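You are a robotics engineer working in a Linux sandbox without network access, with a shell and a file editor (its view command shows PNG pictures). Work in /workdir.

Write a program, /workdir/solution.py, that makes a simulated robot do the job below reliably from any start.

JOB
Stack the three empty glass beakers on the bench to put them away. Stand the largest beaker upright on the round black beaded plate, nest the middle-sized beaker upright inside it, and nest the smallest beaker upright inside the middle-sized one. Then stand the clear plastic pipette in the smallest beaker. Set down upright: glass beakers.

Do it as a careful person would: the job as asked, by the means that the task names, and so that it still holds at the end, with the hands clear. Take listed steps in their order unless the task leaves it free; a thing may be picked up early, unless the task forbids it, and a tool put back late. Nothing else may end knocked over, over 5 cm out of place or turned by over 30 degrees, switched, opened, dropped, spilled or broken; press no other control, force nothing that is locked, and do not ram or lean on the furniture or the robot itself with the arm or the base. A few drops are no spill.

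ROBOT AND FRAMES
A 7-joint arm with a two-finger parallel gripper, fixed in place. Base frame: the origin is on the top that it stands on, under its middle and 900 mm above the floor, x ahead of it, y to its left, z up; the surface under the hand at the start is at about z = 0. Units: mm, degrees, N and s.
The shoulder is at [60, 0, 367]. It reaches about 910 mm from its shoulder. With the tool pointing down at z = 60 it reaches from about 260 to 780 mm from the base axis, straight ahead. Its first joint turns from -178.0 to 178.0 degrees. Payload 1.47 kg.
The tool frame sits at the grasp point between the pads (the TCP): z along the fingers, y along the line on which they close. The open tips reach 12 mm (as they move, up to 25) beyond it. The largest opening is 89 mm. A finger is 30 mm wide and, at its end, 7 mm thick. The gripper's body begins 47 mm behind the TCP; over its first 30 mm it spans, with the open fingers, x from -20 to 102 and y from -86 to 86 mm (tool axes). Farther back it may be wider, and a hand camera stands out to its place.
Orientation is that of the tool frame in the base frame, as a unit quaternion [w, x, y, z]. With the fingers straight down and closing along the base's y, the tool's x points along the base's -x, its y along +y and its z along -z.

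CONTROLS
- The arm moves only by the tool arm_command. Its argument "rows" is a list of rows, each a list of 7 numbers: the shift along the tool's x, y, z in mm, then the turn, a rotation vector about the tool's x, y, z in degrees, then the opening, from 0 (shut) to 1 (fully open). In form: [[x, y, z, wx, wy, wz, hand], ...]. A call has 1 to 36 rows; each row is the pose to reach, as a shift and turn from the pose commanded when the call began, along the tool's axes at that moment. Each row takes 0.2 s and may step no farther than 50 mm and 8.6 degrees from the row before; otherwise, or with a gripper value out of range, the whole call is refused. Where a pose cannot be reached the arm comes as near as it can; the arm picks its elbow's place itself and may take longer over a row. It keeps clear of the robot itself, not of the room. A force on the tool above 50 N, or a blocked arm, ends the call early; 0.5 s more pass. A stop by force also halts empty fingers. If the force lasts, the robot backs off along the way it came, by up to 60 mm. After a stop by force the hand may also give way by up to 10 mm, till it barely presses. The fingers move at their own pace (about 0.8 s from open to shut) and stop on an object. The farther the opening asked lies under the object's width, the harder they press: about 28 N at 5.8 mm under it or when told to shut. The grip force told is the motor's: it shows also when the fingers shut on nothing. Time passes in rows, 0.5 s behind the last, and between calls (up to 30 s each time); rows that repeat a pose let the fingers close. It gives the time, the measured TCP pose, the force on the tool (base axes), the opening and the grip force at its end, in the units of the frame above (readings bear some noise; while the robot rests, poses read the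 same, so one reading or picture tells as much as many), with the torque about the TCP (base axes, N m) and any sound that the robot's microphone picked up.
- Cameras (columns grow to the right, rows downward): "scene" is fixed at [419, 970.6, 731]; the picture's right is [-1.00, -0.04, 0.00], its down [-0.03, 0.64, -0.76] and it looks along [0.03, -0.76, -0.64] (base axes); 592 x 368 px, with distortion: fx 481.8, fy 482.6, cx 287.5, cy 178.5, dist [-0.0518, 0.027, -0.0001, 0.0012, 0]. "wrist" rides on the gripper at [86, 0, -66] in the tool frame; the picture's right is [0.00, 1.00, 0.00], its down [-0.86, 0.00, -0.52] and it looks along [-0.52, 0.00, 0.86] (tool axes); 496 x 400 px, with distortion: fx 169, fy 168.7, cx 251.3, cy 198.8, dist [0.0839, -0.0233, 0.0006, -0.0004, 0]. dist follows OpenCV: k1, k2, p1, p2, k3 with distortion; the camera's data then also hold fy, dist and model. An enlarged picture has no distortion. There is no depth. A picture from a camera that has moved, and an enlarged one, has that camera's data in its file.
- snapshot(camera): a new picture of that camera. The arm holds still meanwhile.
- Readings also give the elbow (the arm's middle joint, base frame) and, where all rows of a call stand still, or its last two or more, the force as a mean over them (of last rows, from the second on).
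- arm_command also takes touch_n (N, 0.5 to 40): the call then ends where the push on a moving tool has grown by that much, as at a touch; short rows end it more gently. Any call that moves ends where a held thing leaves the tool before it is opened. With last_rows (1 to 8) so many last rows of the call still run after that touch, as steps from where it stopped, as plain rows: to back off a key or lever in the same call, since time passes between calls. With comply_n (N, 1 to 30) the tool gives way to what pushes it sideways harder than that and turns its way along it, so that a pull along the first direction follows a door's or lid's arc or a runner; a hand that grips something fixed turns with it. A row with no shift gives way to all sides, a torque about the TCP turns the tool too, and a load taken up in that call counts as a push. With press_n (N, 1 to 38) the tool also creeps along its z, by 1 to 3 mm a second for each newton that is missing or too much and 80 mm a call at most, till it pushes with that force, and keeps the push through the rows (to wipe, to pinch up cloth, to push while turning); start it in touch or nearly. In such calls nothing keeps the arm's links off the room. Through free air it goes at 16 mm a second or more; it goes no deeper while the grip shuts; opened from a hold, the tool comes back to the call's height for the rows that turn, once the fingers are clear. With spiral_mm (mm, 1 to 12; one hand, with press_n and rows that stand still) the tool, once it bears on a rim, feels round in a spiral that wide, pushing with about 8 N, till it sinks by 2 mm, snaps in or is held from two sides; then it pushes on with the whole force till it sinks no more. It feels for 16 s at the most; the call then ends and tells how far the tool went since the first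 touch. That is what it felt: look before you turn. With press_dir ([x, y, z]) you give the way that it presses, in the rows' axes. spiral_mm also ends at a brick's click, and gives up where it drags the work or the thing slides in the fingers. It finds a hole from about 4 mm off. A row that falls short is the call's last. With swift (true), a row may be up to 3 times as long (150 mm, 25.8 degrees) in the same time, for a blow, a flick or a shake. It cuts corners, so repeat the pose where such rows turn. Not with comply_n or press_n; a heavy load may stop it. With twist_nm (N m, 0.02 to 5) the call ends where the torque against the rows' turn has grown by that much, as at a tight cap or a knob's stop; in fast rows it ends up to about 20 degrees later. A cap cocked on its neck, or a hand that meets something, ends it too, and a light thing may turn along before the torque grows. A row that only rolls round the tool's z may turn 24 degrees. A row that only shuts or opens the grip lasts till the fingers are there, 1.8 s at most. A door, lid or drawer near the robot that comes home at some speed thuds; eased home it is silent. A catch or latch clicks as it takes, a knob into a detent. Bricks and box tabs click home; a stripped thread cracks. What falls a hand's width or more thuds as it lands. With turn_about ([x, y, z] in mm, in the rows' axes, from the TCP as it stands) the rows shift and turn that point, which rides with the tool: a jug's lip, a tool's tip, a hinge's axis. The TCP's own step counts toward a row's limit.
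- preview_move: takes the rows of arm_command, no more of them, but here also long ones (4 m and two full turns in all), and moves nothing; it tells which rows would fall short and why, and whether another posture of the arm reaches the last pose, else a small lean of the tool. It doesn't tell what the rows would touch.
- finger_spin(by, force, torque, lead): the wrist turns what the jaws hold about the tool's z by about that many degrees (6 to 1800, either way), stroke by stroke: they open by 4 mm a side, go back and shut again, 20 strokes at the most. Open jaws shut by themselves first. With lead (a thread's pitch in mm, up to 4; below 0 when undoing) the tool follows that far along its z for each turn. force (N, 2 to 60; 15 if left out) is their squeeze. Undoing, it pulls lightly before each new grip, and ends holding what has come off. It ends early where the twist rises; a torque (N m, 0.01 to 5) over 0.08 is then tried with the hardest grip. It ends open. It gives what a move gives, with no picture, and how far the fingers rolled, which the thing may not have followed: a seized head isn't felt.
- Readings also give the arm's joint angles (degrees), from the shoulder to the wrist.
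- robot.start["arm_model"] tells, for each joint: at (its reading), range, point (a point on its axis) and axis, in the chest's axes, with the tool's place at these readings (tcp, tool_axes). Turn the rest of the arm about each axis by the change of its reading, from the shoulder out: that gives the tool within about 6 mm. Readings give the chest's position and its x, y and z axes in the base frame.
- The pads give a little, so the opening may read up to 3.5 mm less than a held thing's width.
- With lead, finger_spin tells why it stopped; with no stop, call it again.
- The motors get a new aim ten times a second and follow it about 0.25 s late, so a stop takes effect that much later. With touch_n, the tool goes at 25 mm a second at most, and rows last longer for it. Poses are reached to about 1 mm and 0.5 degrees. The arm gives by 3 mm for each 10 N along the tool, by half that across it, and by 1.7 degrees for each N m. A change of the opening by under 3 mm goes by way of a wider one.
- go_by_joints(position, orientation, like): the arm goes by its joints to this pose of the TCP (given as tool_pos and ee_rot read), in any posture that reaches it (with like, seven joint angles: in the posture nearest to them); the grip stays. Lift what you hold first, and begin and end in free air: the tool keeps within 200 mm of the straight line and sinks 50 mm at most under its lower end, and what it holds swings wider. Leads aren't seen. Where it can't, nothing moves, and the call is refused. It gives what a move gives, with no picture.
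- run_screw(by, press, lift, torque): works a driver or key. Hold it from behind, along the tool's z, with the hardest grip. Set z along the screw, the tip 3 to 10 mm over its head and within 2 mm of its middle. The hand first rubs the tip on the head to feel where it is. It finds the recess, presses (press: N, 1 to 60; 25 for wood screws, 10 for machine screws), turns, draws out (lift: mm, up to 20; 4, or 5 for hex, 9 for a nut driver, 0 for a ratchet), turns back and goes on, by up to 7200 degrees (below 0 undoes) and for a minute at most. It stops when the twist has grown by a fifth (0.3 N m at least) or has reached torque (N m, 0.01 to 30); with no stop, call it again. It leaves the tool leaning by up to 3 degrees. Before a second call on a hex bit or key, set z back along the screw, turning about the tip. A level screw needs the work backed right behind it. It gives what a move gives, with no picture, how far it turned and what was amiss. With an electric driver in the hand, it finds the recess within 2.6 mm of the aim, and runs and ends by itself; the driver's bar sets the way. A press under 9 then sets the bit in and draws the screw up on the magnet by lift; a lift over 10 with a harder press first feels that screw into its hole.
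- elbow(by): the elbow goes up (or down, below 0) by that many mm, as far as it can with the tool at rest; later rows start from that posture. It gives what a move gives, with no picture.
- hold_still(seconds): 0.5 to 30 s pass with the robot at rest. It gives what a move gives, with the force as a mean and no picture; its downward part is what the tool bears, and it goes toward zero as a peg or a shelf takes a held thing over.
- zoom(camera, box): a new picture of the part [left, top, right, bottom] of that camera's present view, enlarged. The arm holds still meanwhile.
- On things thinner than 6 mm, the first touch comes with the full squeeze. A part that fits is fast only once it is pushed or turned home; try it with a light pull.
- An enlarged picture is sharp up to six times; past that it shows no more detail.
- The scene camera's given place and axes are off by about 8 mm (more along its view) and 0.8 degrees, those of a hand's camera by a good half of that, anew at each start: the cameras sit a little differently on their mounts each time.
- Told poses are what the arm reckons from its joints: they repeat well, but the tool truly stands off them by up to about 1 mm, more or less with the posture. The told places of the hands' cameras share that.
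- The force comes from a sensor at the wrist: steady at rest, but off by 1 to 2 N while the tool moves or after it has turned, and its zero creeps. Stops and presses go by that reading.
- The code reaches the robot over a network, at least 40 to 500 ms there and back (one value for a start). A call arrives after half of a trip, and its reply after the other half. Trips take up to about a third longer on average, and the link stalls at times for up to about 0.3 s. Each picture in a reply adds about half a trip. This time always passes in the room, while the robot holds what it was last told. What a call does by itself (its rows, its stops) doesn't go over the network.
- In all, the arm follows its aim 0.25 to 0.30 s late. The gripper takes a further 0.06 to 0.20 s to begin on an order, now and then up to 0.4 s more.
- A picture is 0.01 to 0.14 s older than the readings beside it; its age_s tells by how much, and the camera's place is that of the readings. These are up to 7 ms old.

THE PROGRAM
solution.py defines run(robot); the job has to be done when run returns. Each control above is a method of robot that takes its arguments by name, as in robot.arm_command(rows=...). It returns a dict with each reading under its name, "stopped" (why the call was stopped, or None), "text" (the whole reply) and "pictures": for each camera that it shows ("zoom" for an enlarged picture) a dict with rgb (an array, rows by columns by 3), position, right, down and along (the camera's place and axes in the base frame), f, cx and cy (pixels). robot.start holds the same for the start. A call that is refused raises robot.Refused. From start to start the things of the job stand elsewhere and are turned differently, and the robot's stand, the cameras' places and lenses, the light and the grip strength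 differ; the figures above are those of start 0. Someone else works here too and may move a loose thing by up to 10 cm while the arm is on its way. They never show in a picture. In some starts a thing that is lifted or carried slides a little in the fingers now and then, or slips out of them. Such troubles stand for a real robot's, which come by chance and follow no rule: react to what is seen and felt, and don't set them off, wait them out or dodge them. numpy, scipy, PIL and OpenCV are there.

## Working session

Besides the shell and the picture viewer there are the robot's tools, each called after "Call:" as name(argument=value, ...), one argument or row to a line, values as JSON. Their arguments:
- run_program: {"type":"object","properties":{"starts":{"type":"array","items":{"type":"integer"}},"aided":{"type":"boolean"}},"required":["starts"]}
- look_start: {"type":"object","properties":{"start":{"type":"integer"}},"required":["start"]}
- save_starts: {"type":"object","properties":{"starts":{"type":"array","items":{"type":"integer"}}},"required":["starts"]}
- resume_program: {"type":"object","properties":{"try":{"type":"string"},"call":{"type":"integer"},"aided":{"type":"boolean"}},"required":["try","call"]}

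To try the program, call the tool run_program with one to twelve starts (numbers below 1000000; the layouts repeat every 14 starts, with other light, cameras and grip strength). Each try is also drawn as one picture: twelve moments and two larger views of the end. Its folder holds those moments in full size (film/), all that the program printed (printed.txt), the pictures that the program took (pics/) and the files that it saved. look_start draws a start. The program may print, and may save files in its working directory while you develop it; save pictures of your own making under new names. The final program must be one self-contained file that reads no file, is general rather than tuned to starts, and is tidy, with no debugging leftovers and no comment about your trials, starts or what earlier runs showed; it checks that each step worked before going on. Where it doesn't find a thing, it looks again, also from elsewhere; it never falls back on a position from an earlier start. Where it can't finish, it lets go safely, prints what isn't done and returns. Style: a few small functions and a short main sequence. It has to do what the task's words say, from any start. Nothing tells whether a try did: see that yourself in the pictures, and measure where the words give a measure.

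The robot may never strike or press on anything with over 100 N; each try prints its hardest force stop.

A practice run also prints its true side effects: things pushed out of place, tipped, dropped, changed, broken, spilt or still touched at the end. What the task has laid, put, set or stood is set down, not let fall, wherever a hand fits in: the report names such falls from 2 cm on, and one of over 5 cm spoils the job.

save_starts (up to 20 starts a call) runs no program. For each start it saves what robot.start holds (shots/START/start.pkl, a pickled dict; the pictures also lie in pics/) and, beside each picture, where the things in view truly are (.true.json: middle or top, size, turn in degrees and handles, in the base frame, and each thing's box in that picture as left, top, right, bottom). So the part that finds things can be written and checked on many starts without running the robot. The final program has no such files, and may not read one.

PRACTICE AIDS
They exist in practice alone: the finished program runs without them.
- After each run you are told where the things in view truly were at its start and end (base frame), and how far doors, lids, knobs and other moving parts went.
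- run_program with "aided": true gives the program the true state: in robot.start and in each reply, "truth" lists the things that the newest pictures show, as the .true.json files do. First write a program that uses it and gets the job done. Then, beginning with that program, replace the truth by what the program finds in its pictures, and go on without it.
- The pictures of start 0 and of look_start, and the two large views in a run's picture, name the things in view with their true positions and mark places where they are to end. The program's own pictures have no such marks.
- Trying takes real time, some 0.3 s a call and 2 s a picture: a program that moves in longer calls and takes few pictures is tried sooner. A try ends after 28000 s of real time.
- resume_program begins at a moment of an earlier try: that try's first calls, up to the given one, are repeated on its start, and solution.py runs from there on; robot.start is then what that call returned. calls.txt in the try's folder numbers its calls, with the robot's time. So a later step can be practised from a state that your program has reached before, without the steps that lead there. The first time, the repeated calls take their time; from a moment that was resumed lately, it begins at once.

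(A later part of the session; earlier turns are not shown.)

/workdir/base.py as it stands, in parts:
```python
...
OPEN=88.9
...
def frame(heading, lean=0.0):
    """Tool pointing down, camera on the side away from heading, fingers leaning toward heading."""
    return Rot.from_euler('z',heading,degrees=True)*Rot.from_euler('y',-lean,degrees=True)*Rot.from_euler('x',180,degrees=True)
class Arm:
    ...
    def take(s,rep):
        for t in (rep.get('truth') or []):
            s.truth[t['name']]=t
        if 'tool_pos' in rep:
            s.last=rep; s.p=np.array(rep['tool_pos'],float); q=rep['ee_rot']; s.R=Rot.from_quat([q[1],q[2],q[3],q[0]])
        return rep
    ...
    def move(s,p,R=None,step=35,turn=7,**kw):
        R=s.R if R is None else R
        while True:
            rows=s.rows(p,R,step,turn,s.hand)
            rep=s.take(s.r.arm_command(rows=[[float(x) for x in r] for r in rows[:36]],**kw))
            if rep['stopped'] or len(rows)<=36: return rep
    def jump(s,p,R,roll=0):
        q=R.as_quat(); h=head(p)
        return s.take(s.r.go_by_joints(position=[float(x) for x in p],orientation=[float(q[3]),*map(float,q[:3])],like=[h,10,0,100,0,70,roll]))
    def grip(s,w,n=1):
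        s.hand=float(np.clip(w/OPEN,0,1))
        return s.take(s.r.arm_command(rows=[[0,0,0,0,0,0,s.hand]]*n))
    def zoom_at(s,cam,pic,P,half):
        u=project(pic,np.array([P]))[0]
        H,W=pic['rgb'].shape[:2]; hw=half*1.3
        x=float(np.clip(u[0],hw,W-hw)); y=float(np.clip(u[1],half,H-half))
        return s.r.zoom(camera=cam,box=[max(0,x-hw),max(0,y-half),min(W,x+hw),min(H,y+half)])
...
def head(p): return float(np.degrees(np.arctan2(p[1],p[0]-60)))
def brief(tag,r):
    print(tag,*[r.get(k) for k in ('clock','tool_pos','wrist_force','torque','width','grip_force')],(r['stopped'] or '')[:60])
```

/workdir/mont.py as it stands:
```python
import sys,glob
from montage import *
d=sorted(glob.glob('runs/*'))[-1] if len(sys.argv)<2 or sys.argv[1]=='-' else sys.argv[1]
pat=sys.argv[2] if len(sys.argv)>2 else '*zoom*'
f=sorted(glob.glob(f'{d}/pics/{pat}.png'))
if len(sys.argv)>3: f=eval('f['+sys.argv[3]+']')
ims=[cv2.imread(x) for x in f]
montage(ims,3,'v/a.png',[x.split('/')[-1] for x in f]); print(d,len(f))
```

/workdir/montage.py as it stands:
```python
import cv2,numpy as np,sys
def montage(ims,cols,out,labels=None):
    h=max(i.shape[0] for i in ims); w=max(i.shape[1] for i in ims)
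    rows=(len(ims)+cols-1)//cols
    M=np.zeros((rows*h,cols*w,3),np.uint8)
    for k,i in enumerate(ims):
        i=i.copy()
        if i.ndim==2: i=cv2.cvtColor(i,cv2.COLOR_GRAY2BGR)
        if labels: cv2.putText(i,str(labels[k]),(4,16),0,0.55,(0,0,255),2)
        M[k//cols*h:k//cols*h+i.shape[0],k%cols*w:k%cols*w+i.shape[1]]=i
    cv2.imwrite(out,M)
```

Call:
run_program(
  starts=[4],
  aided=true,
)

```text
start 4: the program ran to its end; ended at 128 s after 86 calls; force stops 0; side effects: none; picture: runs/004_start4/film.png
truly, at the start (base frame, mm): large glass beaker middle [510.0, 346.0, 48.0], turned -38.0 degrees; beaded black coaster middle [330.0, 245.0, 11.0], turned 39.0 degrees; glass beaker middle [584.0, 272.0, 37.0], turned -63.0 degrees; small glass beaker middle [496.0, 176.0, 30.0], turned -174.0 degrees; short plastic pipette middle [277.0, 52.0, 5.0], turned 132.0 degrees
truly, at the end (base frame, mm): large glass beaker middle [330.0, 245.0, 55.0], turned -175.0 degrees; beaded black coaster middle [330.0, 246.0, 11.0], turned 39.0 degrees; glass beaker middle [330.0, 245.0, 48.0], turned 170.0 degrees; small glass beaker middle [330.0, 245.0, 47.0], turned 64.0 degrees; short plastic pipette middle [277.0, 52.0, 5.0], turned 132.0 degrees; magnetic stir bar middle [416.0, 147.0, 4.0], turned -25.0 degrees; stirrer speed dial middle [365.0, -22.0, 57.0], turned to 0.0 degrees (shut 0.0, open 270.0); scale tare button middle [558.0, 128.0, 19.0], slid to -0.0 (shut 0.0, open 2.0); magnetic stirrer middle [438.0, -42.0, 25.0], turned -135.0 degrees; scale middle [658.0, 106.0, 9.0], turned -135.0 degrees; unlabelled perfume bottle middle [290.0, -148.0, 36.0], turned -140.0 degrees
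truly, parts that move: stirrer speed dial turns from 0 (shut) to 270 (open) degrees: 0 at the start, 0 to 0 on the way, 0 at the end; scale tare button slides from 0 (shut) to 2 (open) mm: -0 at the start, -0 to -0 on the way, -0 at the end; alcohol pump slides from 0 (shut) to 13 (open) mm: -0 at the start, -0 to -0 on the way, -0 at the end
, 244.7, 100.2] [0.1, -0.4, -0.1] [0.06, 0.02, 0.0] 0.0 22.7 
   truth large glass beaker [331.0, 245.0, 55.0] 0 [7.0, 102.0]
   truth large glass beaker [331.0, 245.0, 55.0] 0 [7.0, 102.0]
down 54.6 [584.3, 272.1, 73.9] [0.0, -0.7, 0.4] [0.1, -0.01, 0.0] 0.0 22.1 
open 12 56.2 [584.3, 272.1, 73.9] [-0.3, -0.5, 0.0] [0.07, -0.04, 0.0] 12.0 0.0 
open 16 57.5 [584.3, 272.1, 73.9] [-0.4, -0.4, 0.0] [0.06, -0.08, 0.0] 15.2 0.0 
open 20 58.9 [584.3, 272.1, 74.0] [-0.3, -0.4, 0.3] [0.04, -0.06, 0.0] 18.0 0.1 
open 24 60.3 [584.3, 272.1, 74.1] [-0.4, -0.2, 0.3] [0.03, -0.06, 0.0] 22.0 0.1 
open 28 61.9 [584.2, 272.1, 73.9] [-0.3, -0.1, -0.4] [0.02, -0.05, 0.0] 26.4 0.0 
hold 63.6 [584.3, 272.1, 73.9] [-0.5, -0.1, -0.8] [0.01, -0.08, 0.0] 26.4 0.1 
hold 66.7 [583.5, 271.8, 92.1] [-0.1, -0.1, -0.8] [0.02, -0.01, 0.0] 26.4 0.1 
   truth glass beaker [583.0, 271.0, 55.0] 0 [18.0, 92.0]
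   truth glass beaker [331.0, 245.0, 156.0] 0 [119.0, 193.0]
down 81.6 [330.5, 244.7, 85.0] [0.9, 0.5, 1.3] [-0.13, 0.06, 0.0] 26.4 0.0 stopped in row 4: the force on the tool changed by as much a
   truth glass beaker [331.0, 244.0, 48.0] 0 [11.0, 85.0]
shut 83.9 [329.7, 244.5, 85.0] [-0.2, 0.2, 0.1] [-0.03, -0.02, 0.0] 0.0 22.4 
   truth glass beaker [330.0, 244.0, 48.0] 0 [11.0, 84.0]
   truth glass beaker [330.0, 244.0, 48.0] 0 [11.0, 84.0]
down 95.8 [495.8, 175.6, 60.3] [-0.3, 0.3, -0.2] [-0.04, -0.05, 0.0] 0.0 22.3 
open 4 97.2 [495.7, 175.8, 60.4] [0.0, 0.0, 0.2] [0.0, 0.0, 0.0] 4.0 0.2 
open 8 98.5 [495.8, 175.8, 60.5] [0.1, 0.0, 0.2] [-0.01, -0.01, 0.0] 7.2 0.0 
open 12 99.9 [495.9, 175.8, 60.6] [0.5, 0.2, 0.6] [-0.01, 0.02, 0.0] 10.0 0.0 
open 16 101.5 [495.9, 175.9, 60.8] [0.2, 0.3, 0.7] [-0.03, 0.01, 0.0] 13.2 0.1 
open 20 103.1 [495.8, 176.0, 60.8] [0.3, 0.2, 0.3] [-0.03, 0.04, 0.0] 17.6 0.0 
hold 104.8 [495.8, 176.1, 60.8] [0.3, 0.3, 0.3] [-0.05, 0.04, 0.0] 18.0 0.0 
hold 107.7 [496.1, 176.5, 79.7] [0.2, 0.4, -0.4] [-0.06, 0.02, 0.0] 18.4 0.1 
   truth small glass beaker [496.0, 176.0, 49.0] 0 [19.0, 79.0]
   truth small glass beaker [330.0, 245.0, 149.0] 0 [119.0, 179.0]
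down 122.0 [329.9, 244.8, 81.3] [0.1, 0.5, 0.1] [-0.04, 0.01, -0.01] 17.6 0.0 stopped in row 4: the force on the tool changed by as much a
   truth small glass beaker [330.0, 245.0, 50.0] 0 [20.0, 80.0]
shut 124.3 [329.9, 244.8, 81.4] [0.0, 0.3, 0.3] [-0.04, 0.0, 0.0] 0.0 21.8 
   truth small glass beaker [330.0, 245.0, 47.0] 0 [17.0, 77.0]
   truth small glass beaker [330.0, 245.0, 47.0] 0 [17.0, 77.0]
```

```bash
cd /workdir; python3 mont.py; head -c 3000 $(ls -d runs/* | tail -1)/printed.txt
```

```text
runs/004_start4 11
clock: 3.3
tool_pos: [330.2, 245.2, 300.0]
ee_rot: [0.0, 0.933, 0.36, -0.001]
wrist_force: [0.1, 1.2, 0.4]
torque: [-0.14, 0.04, -0.13]
width: 88.8
grip_force: 0.0
joint angles: [41.9, -18.4, 0.3, 140.2, 0.1, 58.3, 0.0]
elbow: [27.8, -27.8, 661.9]
chest position: [-0.1, 0.1, 367.1]
chest axes: [[1.0, 0.0, 0.0], [0.0, 1.0, 0.0], [0.0, 0.0, 1.0]]
down 11.4 [510.3, 346.2, 95.0] [0.3, 0.3, 0.2] [-0.04, 0.03, 0.0] 0.0 22.5 
open 30 12.9 [510.2, 346.2, 95.0] [0.5, 0.1, 0.2] [-0.02, 0.07, 0.0] 30.0 0.1 
open 34 14.3 [510.2, 346.3, 95.0] [0.3, 0.2, 0.1] [0.01, 0.08, 0.0] 34.0 0.1 
open 38 15.7 [510.2, 346.2, 94.9] [0.5, -0.1, 0.1] [0.0, 0.05, 0.0] 36.4 0.1 
open 42 17.2 [510.2, 346.2, 94.7] [0.5, 0.0, -0.3] [0.01, 0.05, 0.0] 39.6 0.1 
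open 46 18.6 [510.0, 346.0, 94.6] [0.6, -0.3, -0.9] [0.05, 0.08, 0.0] 44.0 0.1 
open 50 20.4 [510.1, 346.0, 94.9] [0.6, -0.2, -0.7] [0.03, 0.08, 0.0] 48.4 0.0 
hold 22.1 [510.1, 346.0, 95.0] [0.5, -0.2, -0.6] [0.03, 0.07, 0.0] 48.4 0.0 
hold 25.2 [510.1, 346.1, 115.0] [0.2, 0.2, -0.8] [-0.03, 0.03, 0.0] 48.4 0.1 
   truth large glass beaker [510.0, 346.0, 69.0] 0 [22.0, 117.0]
   truth large glass beaker [331.0, 245.0, 170.0] 0 [122.0, 217.0]
down 40.3 [330.1, 244.8, 100.1] [-0.6, -0.2, 0.9] [0.04, 0.0, 0.0] 49.2 0.0 stopped in row 4: the force on the tool changed by as much a
   truth large glass beaker [331.0, 245.0, 55.0] 0 [7.0, 102.0]
shut 42.9 [330.2, 244.7, 100.2] [0.1, -0.4, -0.1] [0.06, 0.02, 0.0] 0.0 22.7 
   truth large glass beaker [331.0, 245.0, 55.0] 0 [7.0, 102.0]
   truth large glass beaker [331.0, 245.0, 55.0] 0 [7.0, 102.0]
down 54.6 [584.3, 272.1, 73.9] [0.0, -0.7, 0.4] [0.1, -0.01, 0.0] 0.0 22.1 
open 12 56.2 [584.3, 272.1, 73.9] [-0.3, -0.5, 0.0] [0.07, -0.04, 0.0] 12.0 0.0 
open 16 57.5 [584.3, 272.1, 73.9] [-0.4, -0.4, 0.0] [0.06, -0.08, 0.0] 15.2 0.0 
open 20 58.9 [584.3, 272.1, 74.0] [-0.3, -0.4, 0.3] [0.04, -0.06, 0.0] 18.0 0.1 
open 24 60.3 [584.3, 272.1, 74.1] [-0.4, -0.2, 0.3] [0.03, -0.06, 0.0] 22.0 0.1 
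open 28 61.9 [584.2, 272.1, 73.9] [-0.3, -0.1, -0.4] [0.02, -0.05, 0.0] 26.4 0.0 
hold 63.6 [584.3, 272.1, 73.9] [-0.5, -0.1, -0.8] [0.01, -0.08, 0.0] 26.4 0.1 
hold 66.7 [583.5, 271.8, 92.1] [-0.1, -0.1, -0.8] [0.02, -0.01, 0.0] 26.4 0.1 
   truth glass beaker [583.0, 271.0, 55.0] 0 [18.0, 92.0]
   truth glass beaker [331.0, 245.0, 156.0] 0 [119.0, 193.0]
down 81.6 [330.5, 244.7, 85.0] [0.9, 0.5, 1.3] [-0.13, 0.06, 0.0] 26.4 0.0 stopped in row 4: the force on the tool changed by as much a
   truth glass beaker [331.0, 244.0, 48.0] 0 [11.0, 85.0]
shut 83.9 [329.7, 244.5, 85.0] [-0.2, 0.2, 0.1] [-0.03, -0.02, 0.0] 0.0 22.4 
   truth glass beaker [330.0, 244.0, 48.0] 0 [11.0, 84.0]
   truth glass beaker [330.0, 244.0, 48.0] 0 [11.0, 84.0]
down 95.8 [495.8, 175.6, 60.3] [-0.3, 0.3, -0.2] [-0.04, -0.05, 0.0] 0.0 22.3 
open 4 97.2 [495.7, 175.8, 60.4] [0.0, 0.0, 0.2] [0.0, 0.0, 0.0] 4.0 0.2 
open 8 98.5 [495.8, 175.8, 60.5] [0.1, 0.0, 0.2] [-0.01, -0.01, 0.0] 7.2 0.0 
open 12 99.9 [495.9, 175.8, 60.
```

View /workdir/v/a.png

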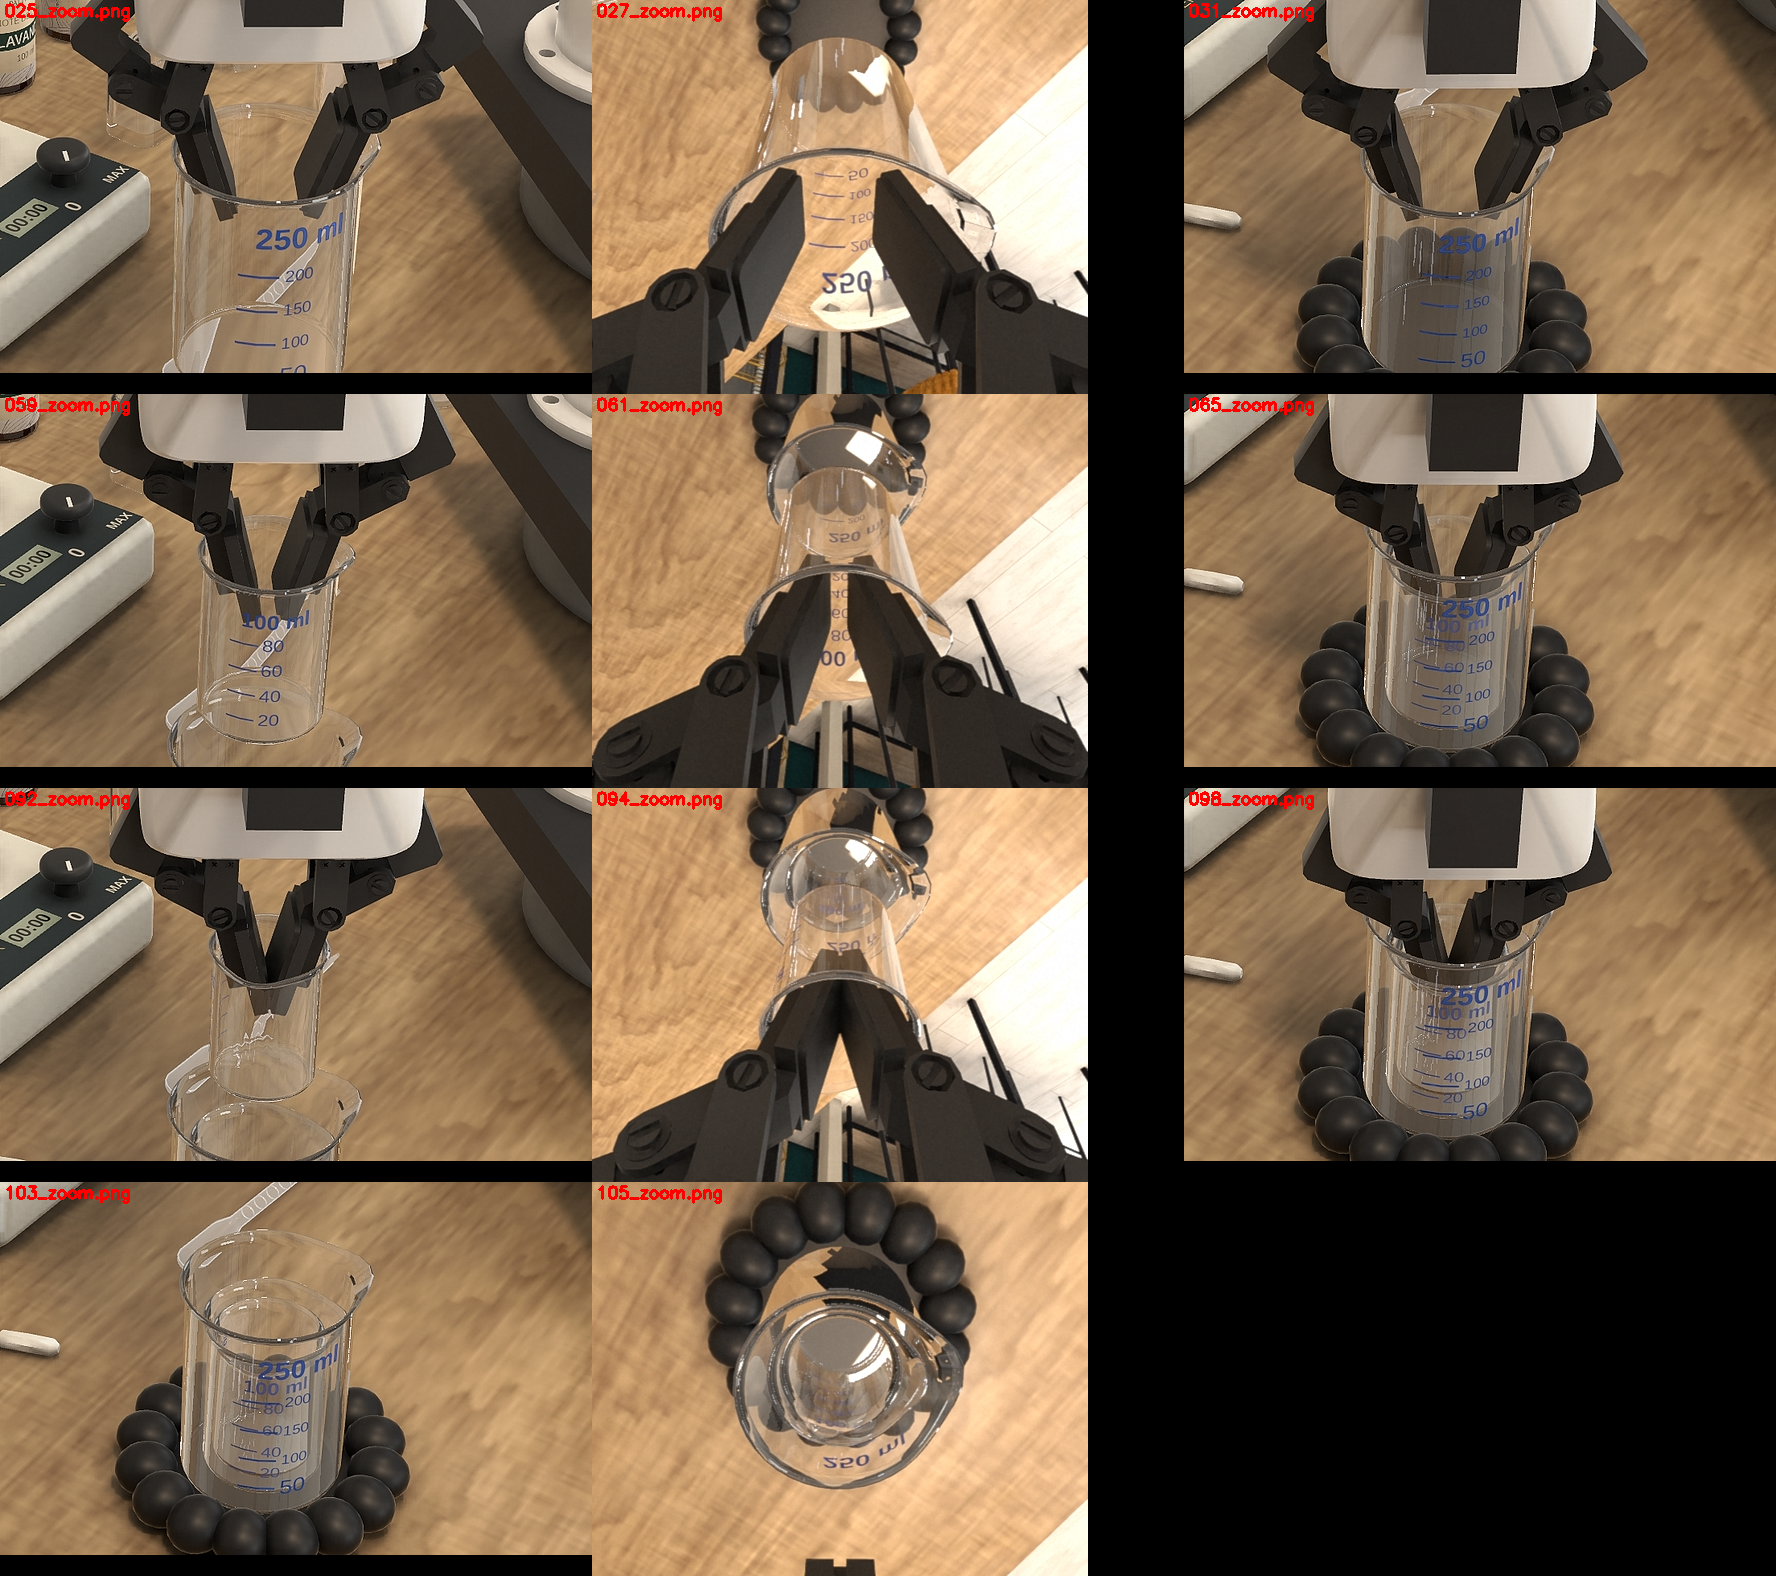

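```bash
cd /workdir
cat > bench.py <<'E'
import json,numpy as np
def truth(s):
    T={}
    for c in ('wrist','scene'):
        for t in json.load(open(f'/workdir/shots/{s%14}/pics/000_{c}.true.json'))['things']: T[t['name']]=t
    return T
def bench(s):
    T=truth(s)
    if s%14==9: o=np.array([143.,-216.]); ang=-45-45+45
    if 'short plastic pipette' in T:
        p=T['short plastic pipette']; o=np.array(p['centre'][:2]); ang=p['yaw']-87
    else:
        b=T['magnetic stir bar']; ang=b['yaw']+70
        R=rot(ang); o=np.array(b['centre'][:2])-R@np.array([165,-31])
    return o,ang
def rot(a): a=np.radians(a); return np.array([[np.cos(a),-np.sin(a)],[np.sin(a),np.cos(a)]])
if __name__=='__main__':
  for s in range(14):
    o,ang=bench(s); T=truth(s); R=rot(ang)
    f=lambda p:tuple(int(round(x)) for x in R.T@(np.array(p[:2])-o))
    print(s,ang,o.round(),'shoulder',f([60,0]),*[(n[:5],f(T[n]['centre']),int(np.hypot(T[n]['centre'][0]-60,T[n]['centre'][1]))) for n in ('beaded black coaster','large glass beaker','glass beaker','small glass beaker')])
  o,ang=bench(4);R=rot(ang)
  for n,p in dict(rod=[682,449],disp=[841,262],pump=[826,278],scale=[658,106],stir=[438,-42],bar=[416,147]).items(): print(n,R.T@(np.array(p)-o))
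E
python3 bench.py
```

```text
0 45.0 [278.  52.] shoulder (-191, 117) ('beade', (206, 145), 397) ('large', (590, 70), 782) ('glass', (470, -76), 688) ('small', (341, 158), 533)
1 45.0 [348. 123.] shoulder (-291, 117) ('beade', (205, 132), 495) ('large', (465, 108), 755) ('glass', (462, -139), 795) ('small', (337, 125), 627)
2 0.0 [ 233. -110.] shoulder (-173, 110) ('beade', (177, 165), 354) ('large', (646, 182), 822) ('glass', (593, -84), 790) ('small', (521, 40), 697)
3 45.0 [313.  87.] shoulder (-240, 117) ('beade', (-25, 144), 217) ('large', (496, -112), 771) ('glass', (578, 111), 818) ('small', (357, 97), 597)
4 45.0 [277.  52.] shoulder (-190, 117) ('beade', (174, 99), 364) ('large', (373, 43), 567) ('glass', (373, -62), 590) ('small', (243, -67), 470)
5 45.0 [313.  87.] shoulder (-240, 117) ('beade', (276, 143), 516) ('large', (531, 142), 771) ('glass', (466, -63), 729) ('small', (438, 206), 683)
6 45.0 [242.  17.] shoulder (-141, 117) ('beade', (266, 192), 413) ('large', (672, 225), 819) ('glass', (231, -30), 399) ('small', (430, 221), 580)
7 0.0 [ 283. -160.] shoulder (-223, 160) ('beade', (143, 151), 366) ('large', (525, -97), 790) ('glass', (246, -28), 505) ('small', (600, 92), 825)
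8 0.0 [ 183. -160.] shoulder (-123, 160) ('beade', (89, 111), 217) ('large', (507, 198), 631) ('glass', (644, -60), 797) ('small', (353, 210), 478)
9 -45.0 [  17. -242.] shoulder (-141, 202) ('beade', (151, 151), 296) ('large', (625, 76), 776) ('glass', (441, -245), 734) ('small', (383, 14), 557)
10 0.0 [ 183. -160.] shoulder (-123, 160) ('beade', (174, 210), 301) ('large', (615, -103), 783) ('glass', (321, -53), 492) ('small', (316, 252), 448)
11 0.0 [ 183. -160.] shoulder (-123, 160) ('beade', (249, 85), 379) ('large', (590, 146), 713) ('glass', (635, -113), 805) ('small', (391, 220), 517)
12 45.0 [348. 123.] shoulder (-291, 117) ('beade', (216, 139), 507) ('large', (466, -111), 790) ('glass', (406, 52), 699) ('small', (250, -35), 561)
13 45.0 [348. 123.] shoulder (-291, 117) ('beade', (244, 122), 534) ('large', (467, 96), 757) ('glass', (475, -106), 797) ('small', (442, 227), 740)
rod [567.09963851  -5.65685425]
disp [ 547.30064864 -250.31580054]
pump [ 548.00775542 -228.39549032]
scale [ 307.59144982 -231.22391745]
stir [  47.37615434 -180.3122292 ]
bar [165.4629868  -31.11269837]
```

```bash
cd /workdir
cat > aided.py <<'E'
NAMES={'L':'large glass beaker','M':'glass beaker','S':'small glass beaker','P':'beaded black coaster','T':'short plastic pipette'}
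SIZE={'L':(72,95,41,7),'M':(54,73,20,11),'S':(46,60,12,17)}
def run(robot):
    a=Arm(robot); sc=robot.start['pictures']['scene']; T=a.truth
    def see(k,tag=''):
        n=NAMES[k]; old=T.pop(n,None)
        if old is not None:
            pic=robot.snapshot(camera='wrist'); a.take(pic)
            if n not in T: a.take(a.zoom_at('wrist',pic['pictures']['wrist'],old['centre'],50))
            if n not in T: a.take(a.zoom_at('scene',sc,old['centre'],50))
        else: a.take(robot.snapshot(camera='wrist'))
        if n not in T: T[n]=old; print('  not seen',k)
        t=T[n]; print(f'  {k} {tag}',a.last['clock'],t['centre'],t['tilt'],'rel',(a.R.inv().apply(t['centre']-a.p)).round(),'w',a.last['width'],a.last['wrist_force'])
        return np.array(t['centre'],float)
    def mv(p,R=None,**kw):
        r=a.move(p,R,**kw)
        if r['stopped'] and 'touch_n' not in kw or 'sound' in r['text'] or 'heard' in r['text']: print('  !!',r['clock'],r['stopped'],[l for l in r['text'].split('\n') if 'sound' in l or 'heard' in l])
        return r
    h0=head(a.p); d=np.array([np.cos(np.radians(h0)),np.sin(np.radians(h0)),0])
    a.jump(np.array([60,0,350])+d*400,frame(h0,20))
    a.take(robot.snapshot(camera='wrist'))
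    for k in NAMES: see(k,'first')
    def rad(c): return np.hypot(c[0]-60,c[1])
    def outside(k,lean):
        D,H=SIZE[k][:2]; c=see(k)
        a.grip(min(OPEN,D+20))
        for i in range(3):
            R=frame(head(c),lean); g=np.array([c[0],c[1],H-22]); z=R.apply([0,0,1])
            mv(g-z*90+[0,0,40],R); c2=see(k,'pre')
            if np.linalg.norm(c2-c)<3: break
            c=c2
        mv(g-z*60); brief('in',mv(g,touch_n=6)); see(k,'at'); brief('close',a.grip(D-10,2))
        mv(g-z*30+[0,0,10],step=10); see(k,'lift'); mv(g-z*60+[0,0,70],step=20); see(k,'lift2')
        return g[2]
    def put(k,xy,R,z):
        mv([xy[0],xy[1],a.p[2]],R,step=25); see(k,'over'); mv([xy[0],xy[1],z+12],step=20); see(k,'low')
        brief('put',mv([xy[0],xy[1],z-6],touch_n=3)); a.grip(min(OPEN,SIZE[k][0]+20),2); mv(a.p-a.R.apply([0,0,80])+[0,0,20]); mv([a.p[0],a.p[1],220]); see(k,'done')
    c=see('L'); lean=0 if rad(c)<670 else 45
    z=outside('L',lean); P=see('P')
    put('L',P,frame(head(P)+(0 if rad(P)>450 or not lean else 80),lean),z+7)
    for k in 'MS':
        D,H,w,foot=SIZE[k]
        c=see(k)
        if rad(c)>680:
            z=outside(k,45)
            t=T[NAMES['T']]; an=np.radians(t['yaw']-87); u=np.array([np.cos(an),np.sin(an)]); v=np.array([-u[1],u[0]])
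            cand=[np.array(t['centre'][:2])+u*x+v*y for x in range(200,440,10) for y in range(-30,200,10)]
            oth=[np.array(T[NAMES[j]]['centre'][:2]) for j in 'PS' if j!=k]
            cand=[q for q in cand if 480<rad(q)<650]
            q=max(cand,key=lambda q:min(np.linalg.norm(q-o) for o in oth))
            put(k,q,frame(head(q),45),z); c=see(k)
        a.grip(0)
        for i in range(3):
            mv([c[0],c[1],200],frame(head(c)+60)); mv([c[0],c[1],H+45]); c2=see(k,'pre')
            if np.linalg.norm(c2-c)<3: break
            c=c2
        brief('in',mv([c[0],c[1],H+2],touch_n=5)); brief('spread',a.grip(w,2))
        mv([c[0],c[1],H+25],step=10); see(k,'lift'); mv([c[0],c[1],H+125],step=20); see(k,'lift2')
        P=see('L' if k=='M' else 'M')
        mv([P[0],P[1],H+125],frame(head(P)+60),step=25); see(k,'over')
        brief('put',mv([P[0],P[1],H+foot-4],touch_n=3)); see(k,'low'); a.grip(0); mv([P[0],P[1],220]); see(k,'done')
    c=see('T'); a.grip(32)
    for i in range(3):
        t=T[NAMES['T']]; an=t['yaw']-90; u=np.array([np.cos(np.radians(an)),np.sin(np.radians(an)),0])
        R=frame(an+180,30); g=c+u*52; g[2]=31; z=R.apply([0,0,1]); g=g-z*15; g[2]=31
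        if i==0:
            roll=(head(g)-(an+180)+180)%360-180
            mv([a.p[0],a.p[1],280]); a.jump(g+[0,0,200],R,roll); print(a.last['joint angles'])
        mv(g+[0,0,60],R); c2=see('T','pre')
        if np.linalg.norm(c2-c)<3: break
        c=c2
    brief('down',mv(g-[0,0,3],touch_n=4)); brief('close',a.grip(0,2)); a.zoom_at('scene',sc,g,40)
    mv(g+[0,0,40],step=10); see('T','lift'); mv(g+[0,0,250]); see('T','lift2')
    tip=R.inv().apply(c-u*78-g); S=see('S')
    R2=frame(head(S)+90*np.sign(-roll),-32); uu=frame(head(S)+90*np.sign(-roll)).apply([1,0,0])
    mv(np.array([S[0],S[1],150])-R2.apply(tip),R2); print(a.last['joint angles']); see('T','over')
    ax=R2.apply(R.inv().apply(-u)); end=np.array([S[0],S[1],24])+uu*14
    mv(np.array([S[0],S[1],90])-uu*12-R2.apply(tip)); a.zoom_at('scene',sc,S+[0,0,70],70)
    brief('put',mv(end-R2.apply(tip),touch_n=3)); see('T','low'); a.zoom_at('scene',sc,S+[0,0,70],70)
    a.grip(30,2); mv(a.p-a.R.apply([0,0,80]),step=15); see('T','done'); a.zoom_at('scene',sc,S+[0,0,70],70)
E
cat base.py aided.py > solution.py
```

```text
(no output)
```

Call:
run_program(
  starts=[0,9],
  aided=true,
)

```text
start 0: the program ran to its end; ended at 132 s after 115 calls; force stops 0; side effects: none; picture: runs/005_start0/film.png
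truly, at the start (base frame, mm): large glass beaker middle [646.0, 519.0, 48.0], turned -124.0 degrees; beaded black coaster middle [321.0, 300.0, 11.0], turned -152.0 degrees; glass beaker middle [664.0, 330.0, 37.0], turned 116.0 degrees; small glass beaker middle [407.0, 405.0, 30.0], turned 113.0 degrees; short plastic pipette middle [278.0, 52.0, 5.0], turned 132.0 degrees; magnetic stir bar middle [417.0, 147.0, 4.0], turned -25.0 degrees; scale tare button middle [558.0, 128.0, 19.0], slid to -0.0 (shut 0.0, open 2.0); stirrer speed dial middle [365.0, -23.0, 57.0], turned to 0.0 degrees (shut 0.0, open 270.0); magnetic stirrer middle [438.0, -42.0, 25.0], turned -135.0 degrees
truly, at the end (base frame, mm): large glass beaker middle [321.0, 301.0, 55.0], turned -37.0 degrees; beaded black coaster middle [321.0, 300.0, 11.0], turned -152.0 degrees; glass beaker middle [319.0, 302.0, 48.0], turned 136.0 degrees; small glass beaker middle [318.0, 301.0, 45.0], turned 113.0 degrees; short plastic pipette middle [303.0, 314.0, 89.0], turned -154.0 degrees; magnetic stir bar middle [417.0, 147.0, 4.0], turned -25.0 degrees; scale tare button middle [558.0, 128.0, 19.0], slid to -0.0 (shut 0.0, open 2.0); magnetic stirrer middle [438.0, -42.0, 25.0], turned -135.0 degrees; scale middle [658.0, 106.0, 9.0], turned -135.0 degrees; stirring rod middle [682.0, 449.0, 3.0], turned 45.0 degrees
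truly, parts that move: scale tare button slides from 0 (shut) to 2 (open) mm: -0 at the start, -0 to -0 on the way, -0 at the end; stirrer speed dial turns from 0 (shut) to 270 (open) degrees: 0 at the start, 0 to 0 on the way, 0 at the end; alcohol pump slides from 0 (shut) to 13 (open) mm: -0 at the start, -0 to -0 on the way, -0 at the end; atomiser button slides from 0 (shut) to 5 (open) mm: -0 at the start, -0 to -0 on the way, -0 at the end
.3 [603.0, 335.0, 160.0] 1 rel [-0. -0. 38.] w 18.3 [-0.1, -0.1, -0.3]
  L  66.3 [321.0, 301.0, 55.0] 0 rel [ -28. -283.  143.] w 18.3 [-0.1, -0.1, -0.3]
  M over 69.6 [320.0, 300.0, 160.0] 1 rel [ 1. -1. 37.] w 18.3 [0.1, -0.1, -0.6]
put 75.2 [321.0, 302.3, 84.6] [-0.2, 0.0, -0.5] [0.0, -0.03, 0.0] 17.9 0.0 stopped in row 4: the force on the tool changed by as much a
  M low 75.2 [320.0, 302.0, 48.0] 1 rel [ 0. -1. 37.] w 17.9 [-0.2, 0.0, -0.5]
  M done 78.4 [319.0, 301.0, 48.0] 0 rel [ -0.  -2. 172.] w 0.0 [-0.1, -0.1, -0.2]
  S  78.4 [407.0, 405.0, 30.0] 0 rel [ 69. 115. 190.] w 0.0 [-0.1, -0.1, -0.2]
  S pre 82.3 [407.0, 405.0, 30.0] 0 rel [-0. -0. 75.] w 0.0 [0.0, 0.3, 0.0]
in 84.8 [407.1, 404.5, 61.5] [0.0, -0.2, 0.0] [0.03, -0.01, 0.0] 0.0 20.4 
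spread 86.2 [407.1, 404.5, 61.7] [0.3, 0.4, 0.9] [0.03, 0.01, -0.01] 10.1 0.0 
  S lift 87.4 [406.0, 405.0, 53.0] 0 rel [ 1. -0. 32.] w 10.5 [0.1, 0.0, -0.7]
  S lift2 89.4 [407.0, 406.0, 153.0] 0 rel [ 1. -0. 32.] w 10.5 [0.0, 0.0, -0.6]
  M  89.4 [319.0, 301.0, 48.0] 0 rel [ -68. -118.  137.] w 10.5 [0.0, 0.0, -0.6]
  S over 91.6 [318.0, 302.0, 153.0] 0 rel [ 0.  0. 32.] w 10.5 [-0.1, 0.0, -0.4]
put 97.1 [318.8, 301.3, 76.9] [0.1, -0.1, 0.0] [0.01, 0.0, 0.0] 10.1 0.0 stopped in row 4: the force on the tool changed by as much a
  S low 97.1 [318.0, 301.0, 46.0] 0 rel [-0. -1. 31.] w 10.1 [0.1, -0.1, 0.0]
  S done 100.8 [318.0, 301.0, 45.0] 0 rel [  0.  -1. 175.] w 0.0 [-0.4, -0.2, -0.1]
  T  100.8 [278.0, 52.0, 5.0] 88 rel [-222. -121.  215.] w 0.0 [-0.4, -0.2, -0.1]
[-14.2, -6.4, 39.5, 138.9, -4.9, 74.7, 164.6]
  T pre 110.2 [278.0, 52.0, 5.0] 88 rel [  7.  -1. 104.] w 32.0 [-0.8, -0.1, -1.2]
down 113.9 [323.3, 91.8, 29.1] [-0.2, 0.4, 0.3] [-0.08, 0.0, 0.02] 32.0 0.0 stopped in row 2: the force on the tool changed by as much a
close 115.6 [323.5, 91.8, 29.4] [0.8, -0.2, 1.0] [0.0, 0.0, -0.01] 12.5 27.8 
  T lift 117.3 [276.0, 50.0, 47.0] 88 rel [42. -1. 52.] w 12.5 [0.0, -0.2, -0.1]
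  T lift2 119.5 [277.0, 50.0, 257.0] 88 rel [42. -1. 52.] w 12.5 [-0.1, -0.1, -0.5]
  S  119.5 [318.0, 301.0, 45.0] 0 rel [-237.  157.  136.] w 12.5 [-0.1, -0.1, -0.5]
[45.7, -6.4, -6.1, 134.8, 35.4, 62.6, 60.6]
  T over 123.6 [294.0, 324.0, 217.0] 26 rel [41. -0. 52.] w 12.5 [0.3, 0.8, 3.6]
put 128.4 [297.0, 318.9, 156.9] [0.2, 0.0, 0.0] [0.01, 0.02, 0.01] 12.5 28.1 
  T low 128.4 [303.0, 314.0, 91.0] 26 rel [41. -0. 52.] w 12.5 [0.2, 0.0, 0.0]
  T done 131.8 [303.0, 314.0, 89.0] 27 rel [ 43.  -0. 134.] w 30.4 [0.0, 0.1, 0.0]

start 9: the program crashed; ended at 7 s after 7 calls; force stops 0; side effects: none; picture: runs/005_start9/film.png
truly, at the start (base frame, mm): large glass beaker middle [513.0, -631.0, 48.0], turned 178.0 degrees; beaded black coaster middle [231.0, -242.0, 11.0], turned -96.0 degrees; glass beaker middle [156.0, -728.0, 37.0], turned -153.0 degrees; small glass beaker middle [298.0, -504.0, 30.0], turned 179.0 degrees; magnetic stir bar middle [112.0, -381.0, 4.0], turned -115.0 degrees
truly, at the end (base frame, mm): large glass beaker middle [513.0, -631.0, 48.0], turned 178.0 degrees; beaded black coaster middle [231.0, -242.0, 11.0], turned -96.0 degrees; glass beaker middle [156.0, -728.0, 37.0], turned -153.0 degrees; small glass beaker middle [298.0, -504.0, 30.0], turned 179.0 degrees
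  L first 4.1 [513.0, -631.0, 48.0] 0 rel [202. 281. 394.] w 88.7 [2.3, -1.1, -2.2]
  M first 4.1 [156.0, -728.0, 37.0] 0 rel [-32. 558. 320.] w 88.7 [2.3, -1.1, -2.2]
  S first 4.1 [298.0, -504.0, 30.0] 0 rel [-38. 293. 326.] w 88.7 [2.3, -1.1, -2.2]
  P first 4.1 [231.0, -242.0, 11.0] 0 rel [-233.  110.  275.] w 88.7 [2.3, -1.1, -2.2]
  not seen T
Traceback (most recent call last):
  File "solution.py", line 69, in run
    for k in NAMES: see(k,'first')
                    ~~~^^^^^^^^^^^
  File "solution.py", line 60, in see
    t=T[n]; print(f'  {k} {tag}',a.last['clock'],t['centre'],t['tilt'],'rel',(a.R.inv().apply(t['centre']-a.p)).round(),'w',a.last['width'],a.last['wrist_force'])
                                                 ~^^^^^^^^^^
TypeError: 'NoneType' object is not subscriptable
```

```bash
cd /workdir; head -c 2600 runs/005_start0/printed.txt; python3 mont.py runs/005_start0 '*zoom*' '-6:'
python3 - <<'E'
s=open('aided.py').read()
s=s.replace("""        else: a.take(robot.snapshot(camera='wrist'))
""","""        else:
            for cam,W,H in (('scene',592,368),('wrist',496,400)):
                for i in range(9):
                    if n not in T: a.take(robot.zoom(camera=cam,box=[i%3*W/4,i//3*H/4,i%3*W/4+W/2,i//3*H/4+H/2]))
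""")
open('aided.py','w').write(s)
E
cat base.py aided.py > solution.py
```

```text
  L first 3.2 [646.0, 519.0, 48.0] 0 rel [254. -80. 413.] w 88.9 [-1.7, -0.6, 2.2]
  M first 3.2 [664.0, 330.0, 37.0] 0 rel [161.  85. 390.] w 88.9 [-1.7, -0.6, 2.2]
  S first 3.2 [407.0, 405.0, 30.0] 0 rel [   3. -126.  341.] w 88.9 [-1.7, -0.6, 2.2]
  P first 3.2 [321.0, 300.0, 11.0] 0 rel [-127.  -91.  315.] w 88.9 [-1.7, -0.6, 2.2]
  T first 3.2 [278.0, 52.0, 5.0] 88 rel [-298.   86.  259.] w 88.9 [-1.7, -0.6, 2.2]
  L  3.2 [646.0, 519.0, 48.0] 0 rel [254. -80. 413.] w 88.9 [-1.7, -0.6, 2.2]
  L  3.2 [646.0, 519.0, 48.0] 0 rel [254. -80. 413.] w 88.9 [-1.7, -0.6, 2.2]
  L pre 8.2 [646.0, 519.0, 48.0] 0 rel [-45.  -1. 136.] w 88.9 [-1.9, -1.2, 0.8]
in 12.7 [647.4, 519.2, 73.9] [0.2, 0.2, 0.2] [-0.05, 0.03, 0.0] 88.9 0.0 
  L at 12.7 [646.0, 519.0, 48.0] 0 rel [-19.  -1.  17.] w 88.9 [0.2, 0.2, 0.2]
close 14.8 [646.6, 519.1, 73.3] [-0.1, -0.2, 0.3] [0.01, 0.03, 0.01] 68.6 27.4 
  L lift 16.2 [630.0, 503.0, 78.0] 0 rel [-19.   1.  18.] w 68.6 [0.0, -0.4, -1.3]
  L lift2 17.9 [615.0, 491.0, 159.0] 0 rel [-19.   1.  18.] w 68.6 [-0.4, -0.2, -0.9]
  P  17.9 [321.0, 300.0, 11.0] 0 rel [-368.  -52. -123.] w 68.6 [-0.4, -0.2, -0.9]
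  L over 21.9 [321.0, 300.0, 160.0] 0 rel [-18.   0.  18.] w 68.6 [1.2, 0.5, -0.5]
  L low 23.6 [321.0, 300.0, 65.0] 0 rel [-18.  -0.  19.] w 68.6 [1.3, 0.6, -0.6]
put 25.2 [321.1, 300.5, 80.1] [0.3, -0.4, 0.2] [0.04, 0.0, -0.01] 68.6 26.8 stopped in row 1: the force on the tool changed by as much a
  L done 28.9 [321.0, 301.0, 55.0] 0 rel [-76.   1. 156.] w 88.9 [0.2, 0.0, 0.1]
  M  28.9 [664.0, 330.0, 37.0] 0 rel [-225.  286.   33.] w 88.9 [0.2, 0.0, 0.1]
  M  28.9 [664.0, 330.0, 37.0] 0 rel [-225.  286.   33.] w 88.9 [0.2, 0.0, 0.1]
  M pre 34.3 [664.0, 330.0, 37.0] 0 rel [-41.  -3. 129.] w 74.1 [-0.7, -1.0, -1.0]
in 38.6 [664.4, 329.9, 52.0] [-0.2, 0.1, 0.0] [-0.02, -0.02, -0.02] 74.1 0.0 
  M at 38.6 [664.0, 330.0, 37.0] 0 rel [-11.  -0.  10.] w 74.1 [-0.2, 0.1, 0.0]
close 40.9 [664.2, 330.0, 52.1] [-0.1, 0.2, 0.1] [0.0, -0.01, 0.0] 53.0 27.8 
  M lift 42.4 [645.0, 320.0, 66.0] 0 rel [-11.   0.  11.] w 53.0 [0.2, -0.1, -0.9]
  M lift2 44.1 [627.0, 309.0, 148.0] 0 rel [-10.  -0.  11.] w 53.0 [0.0, 0.1, -0.7]
  M over 45.4 [603.0, 335.0, 148.0] 1 rel [-11.  -0.  11.] w 53.0 [0.3, 0.2, -0.7]
  M low 47.4 [604.0, 336.0, 48.0] 1 rel [-11.   0.  11.] w 53.0 [0.3, 0.3, -0.5]
put 49.0 [603.0, 334.1, 52.2] [-0.3, -0.1, 0.0] [-0.03, -0.03, -0.03] 53.0 27.4 stopped in row 1: the force on the tool changed by as much a
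  M done 52.9 [603.0, 335.0, 37.0] 0 rel [-89.  -0. 169.] w 74.1 [0.0, -0.3, -0.6]
  M  52.9 [603.0, 335.0, 37.0] 0 rel [-runs/005_start0 4
```

View /workdir/v/a.png

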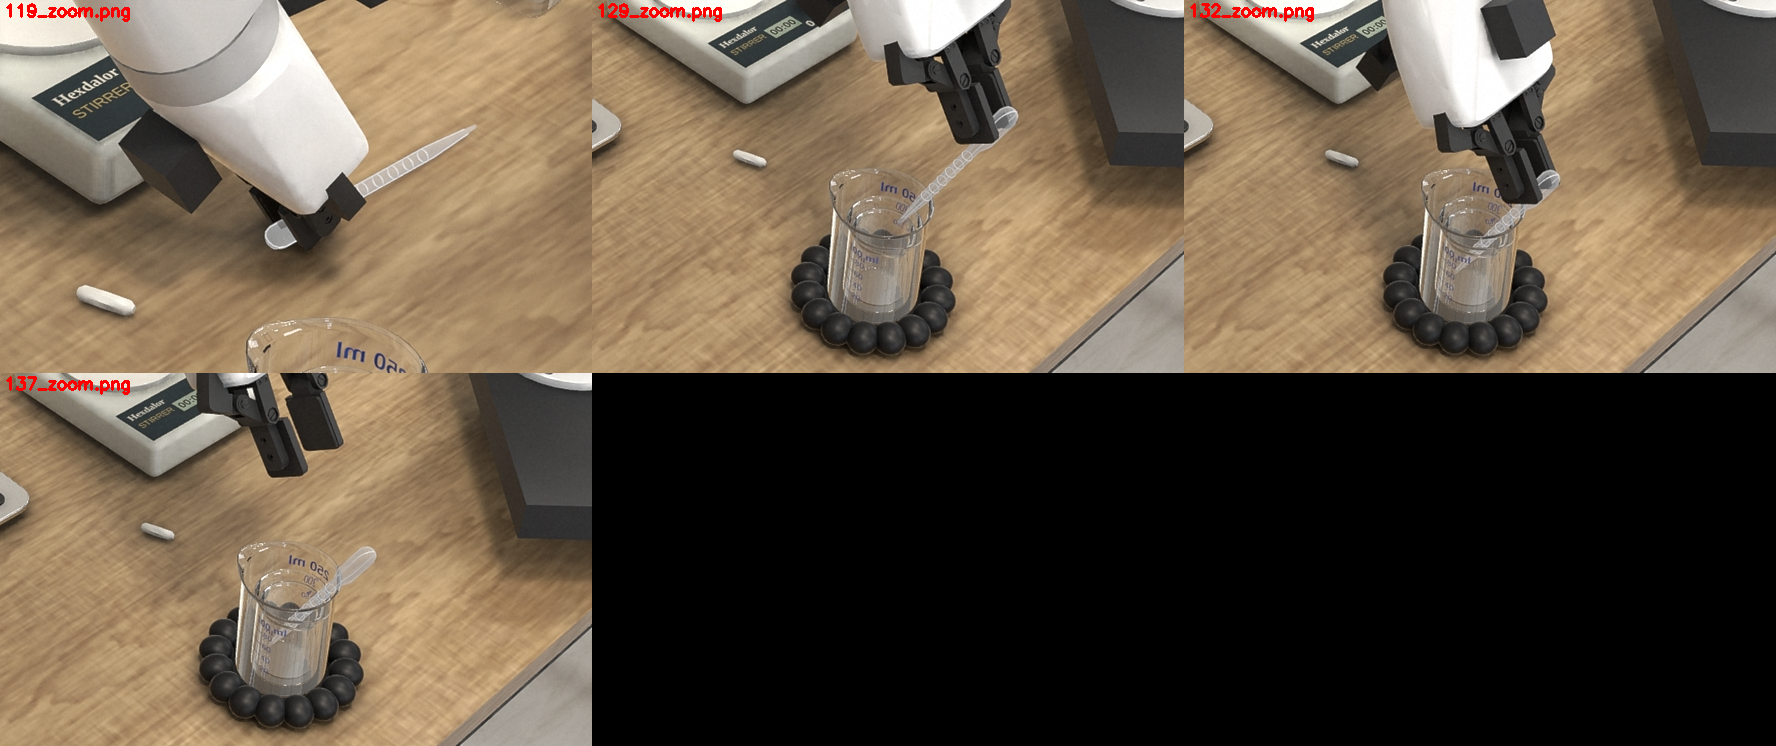

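```bash
cd /workdir
cat > quiet.py <<'E'
import builtins
_log=open('log.txt','w')
def print(*a,**k): builtins.print(*a,**k,file=_log,flush=True)
E
cat base.py quiet.py aided.py > solution.py
```

```text
(no output)
```

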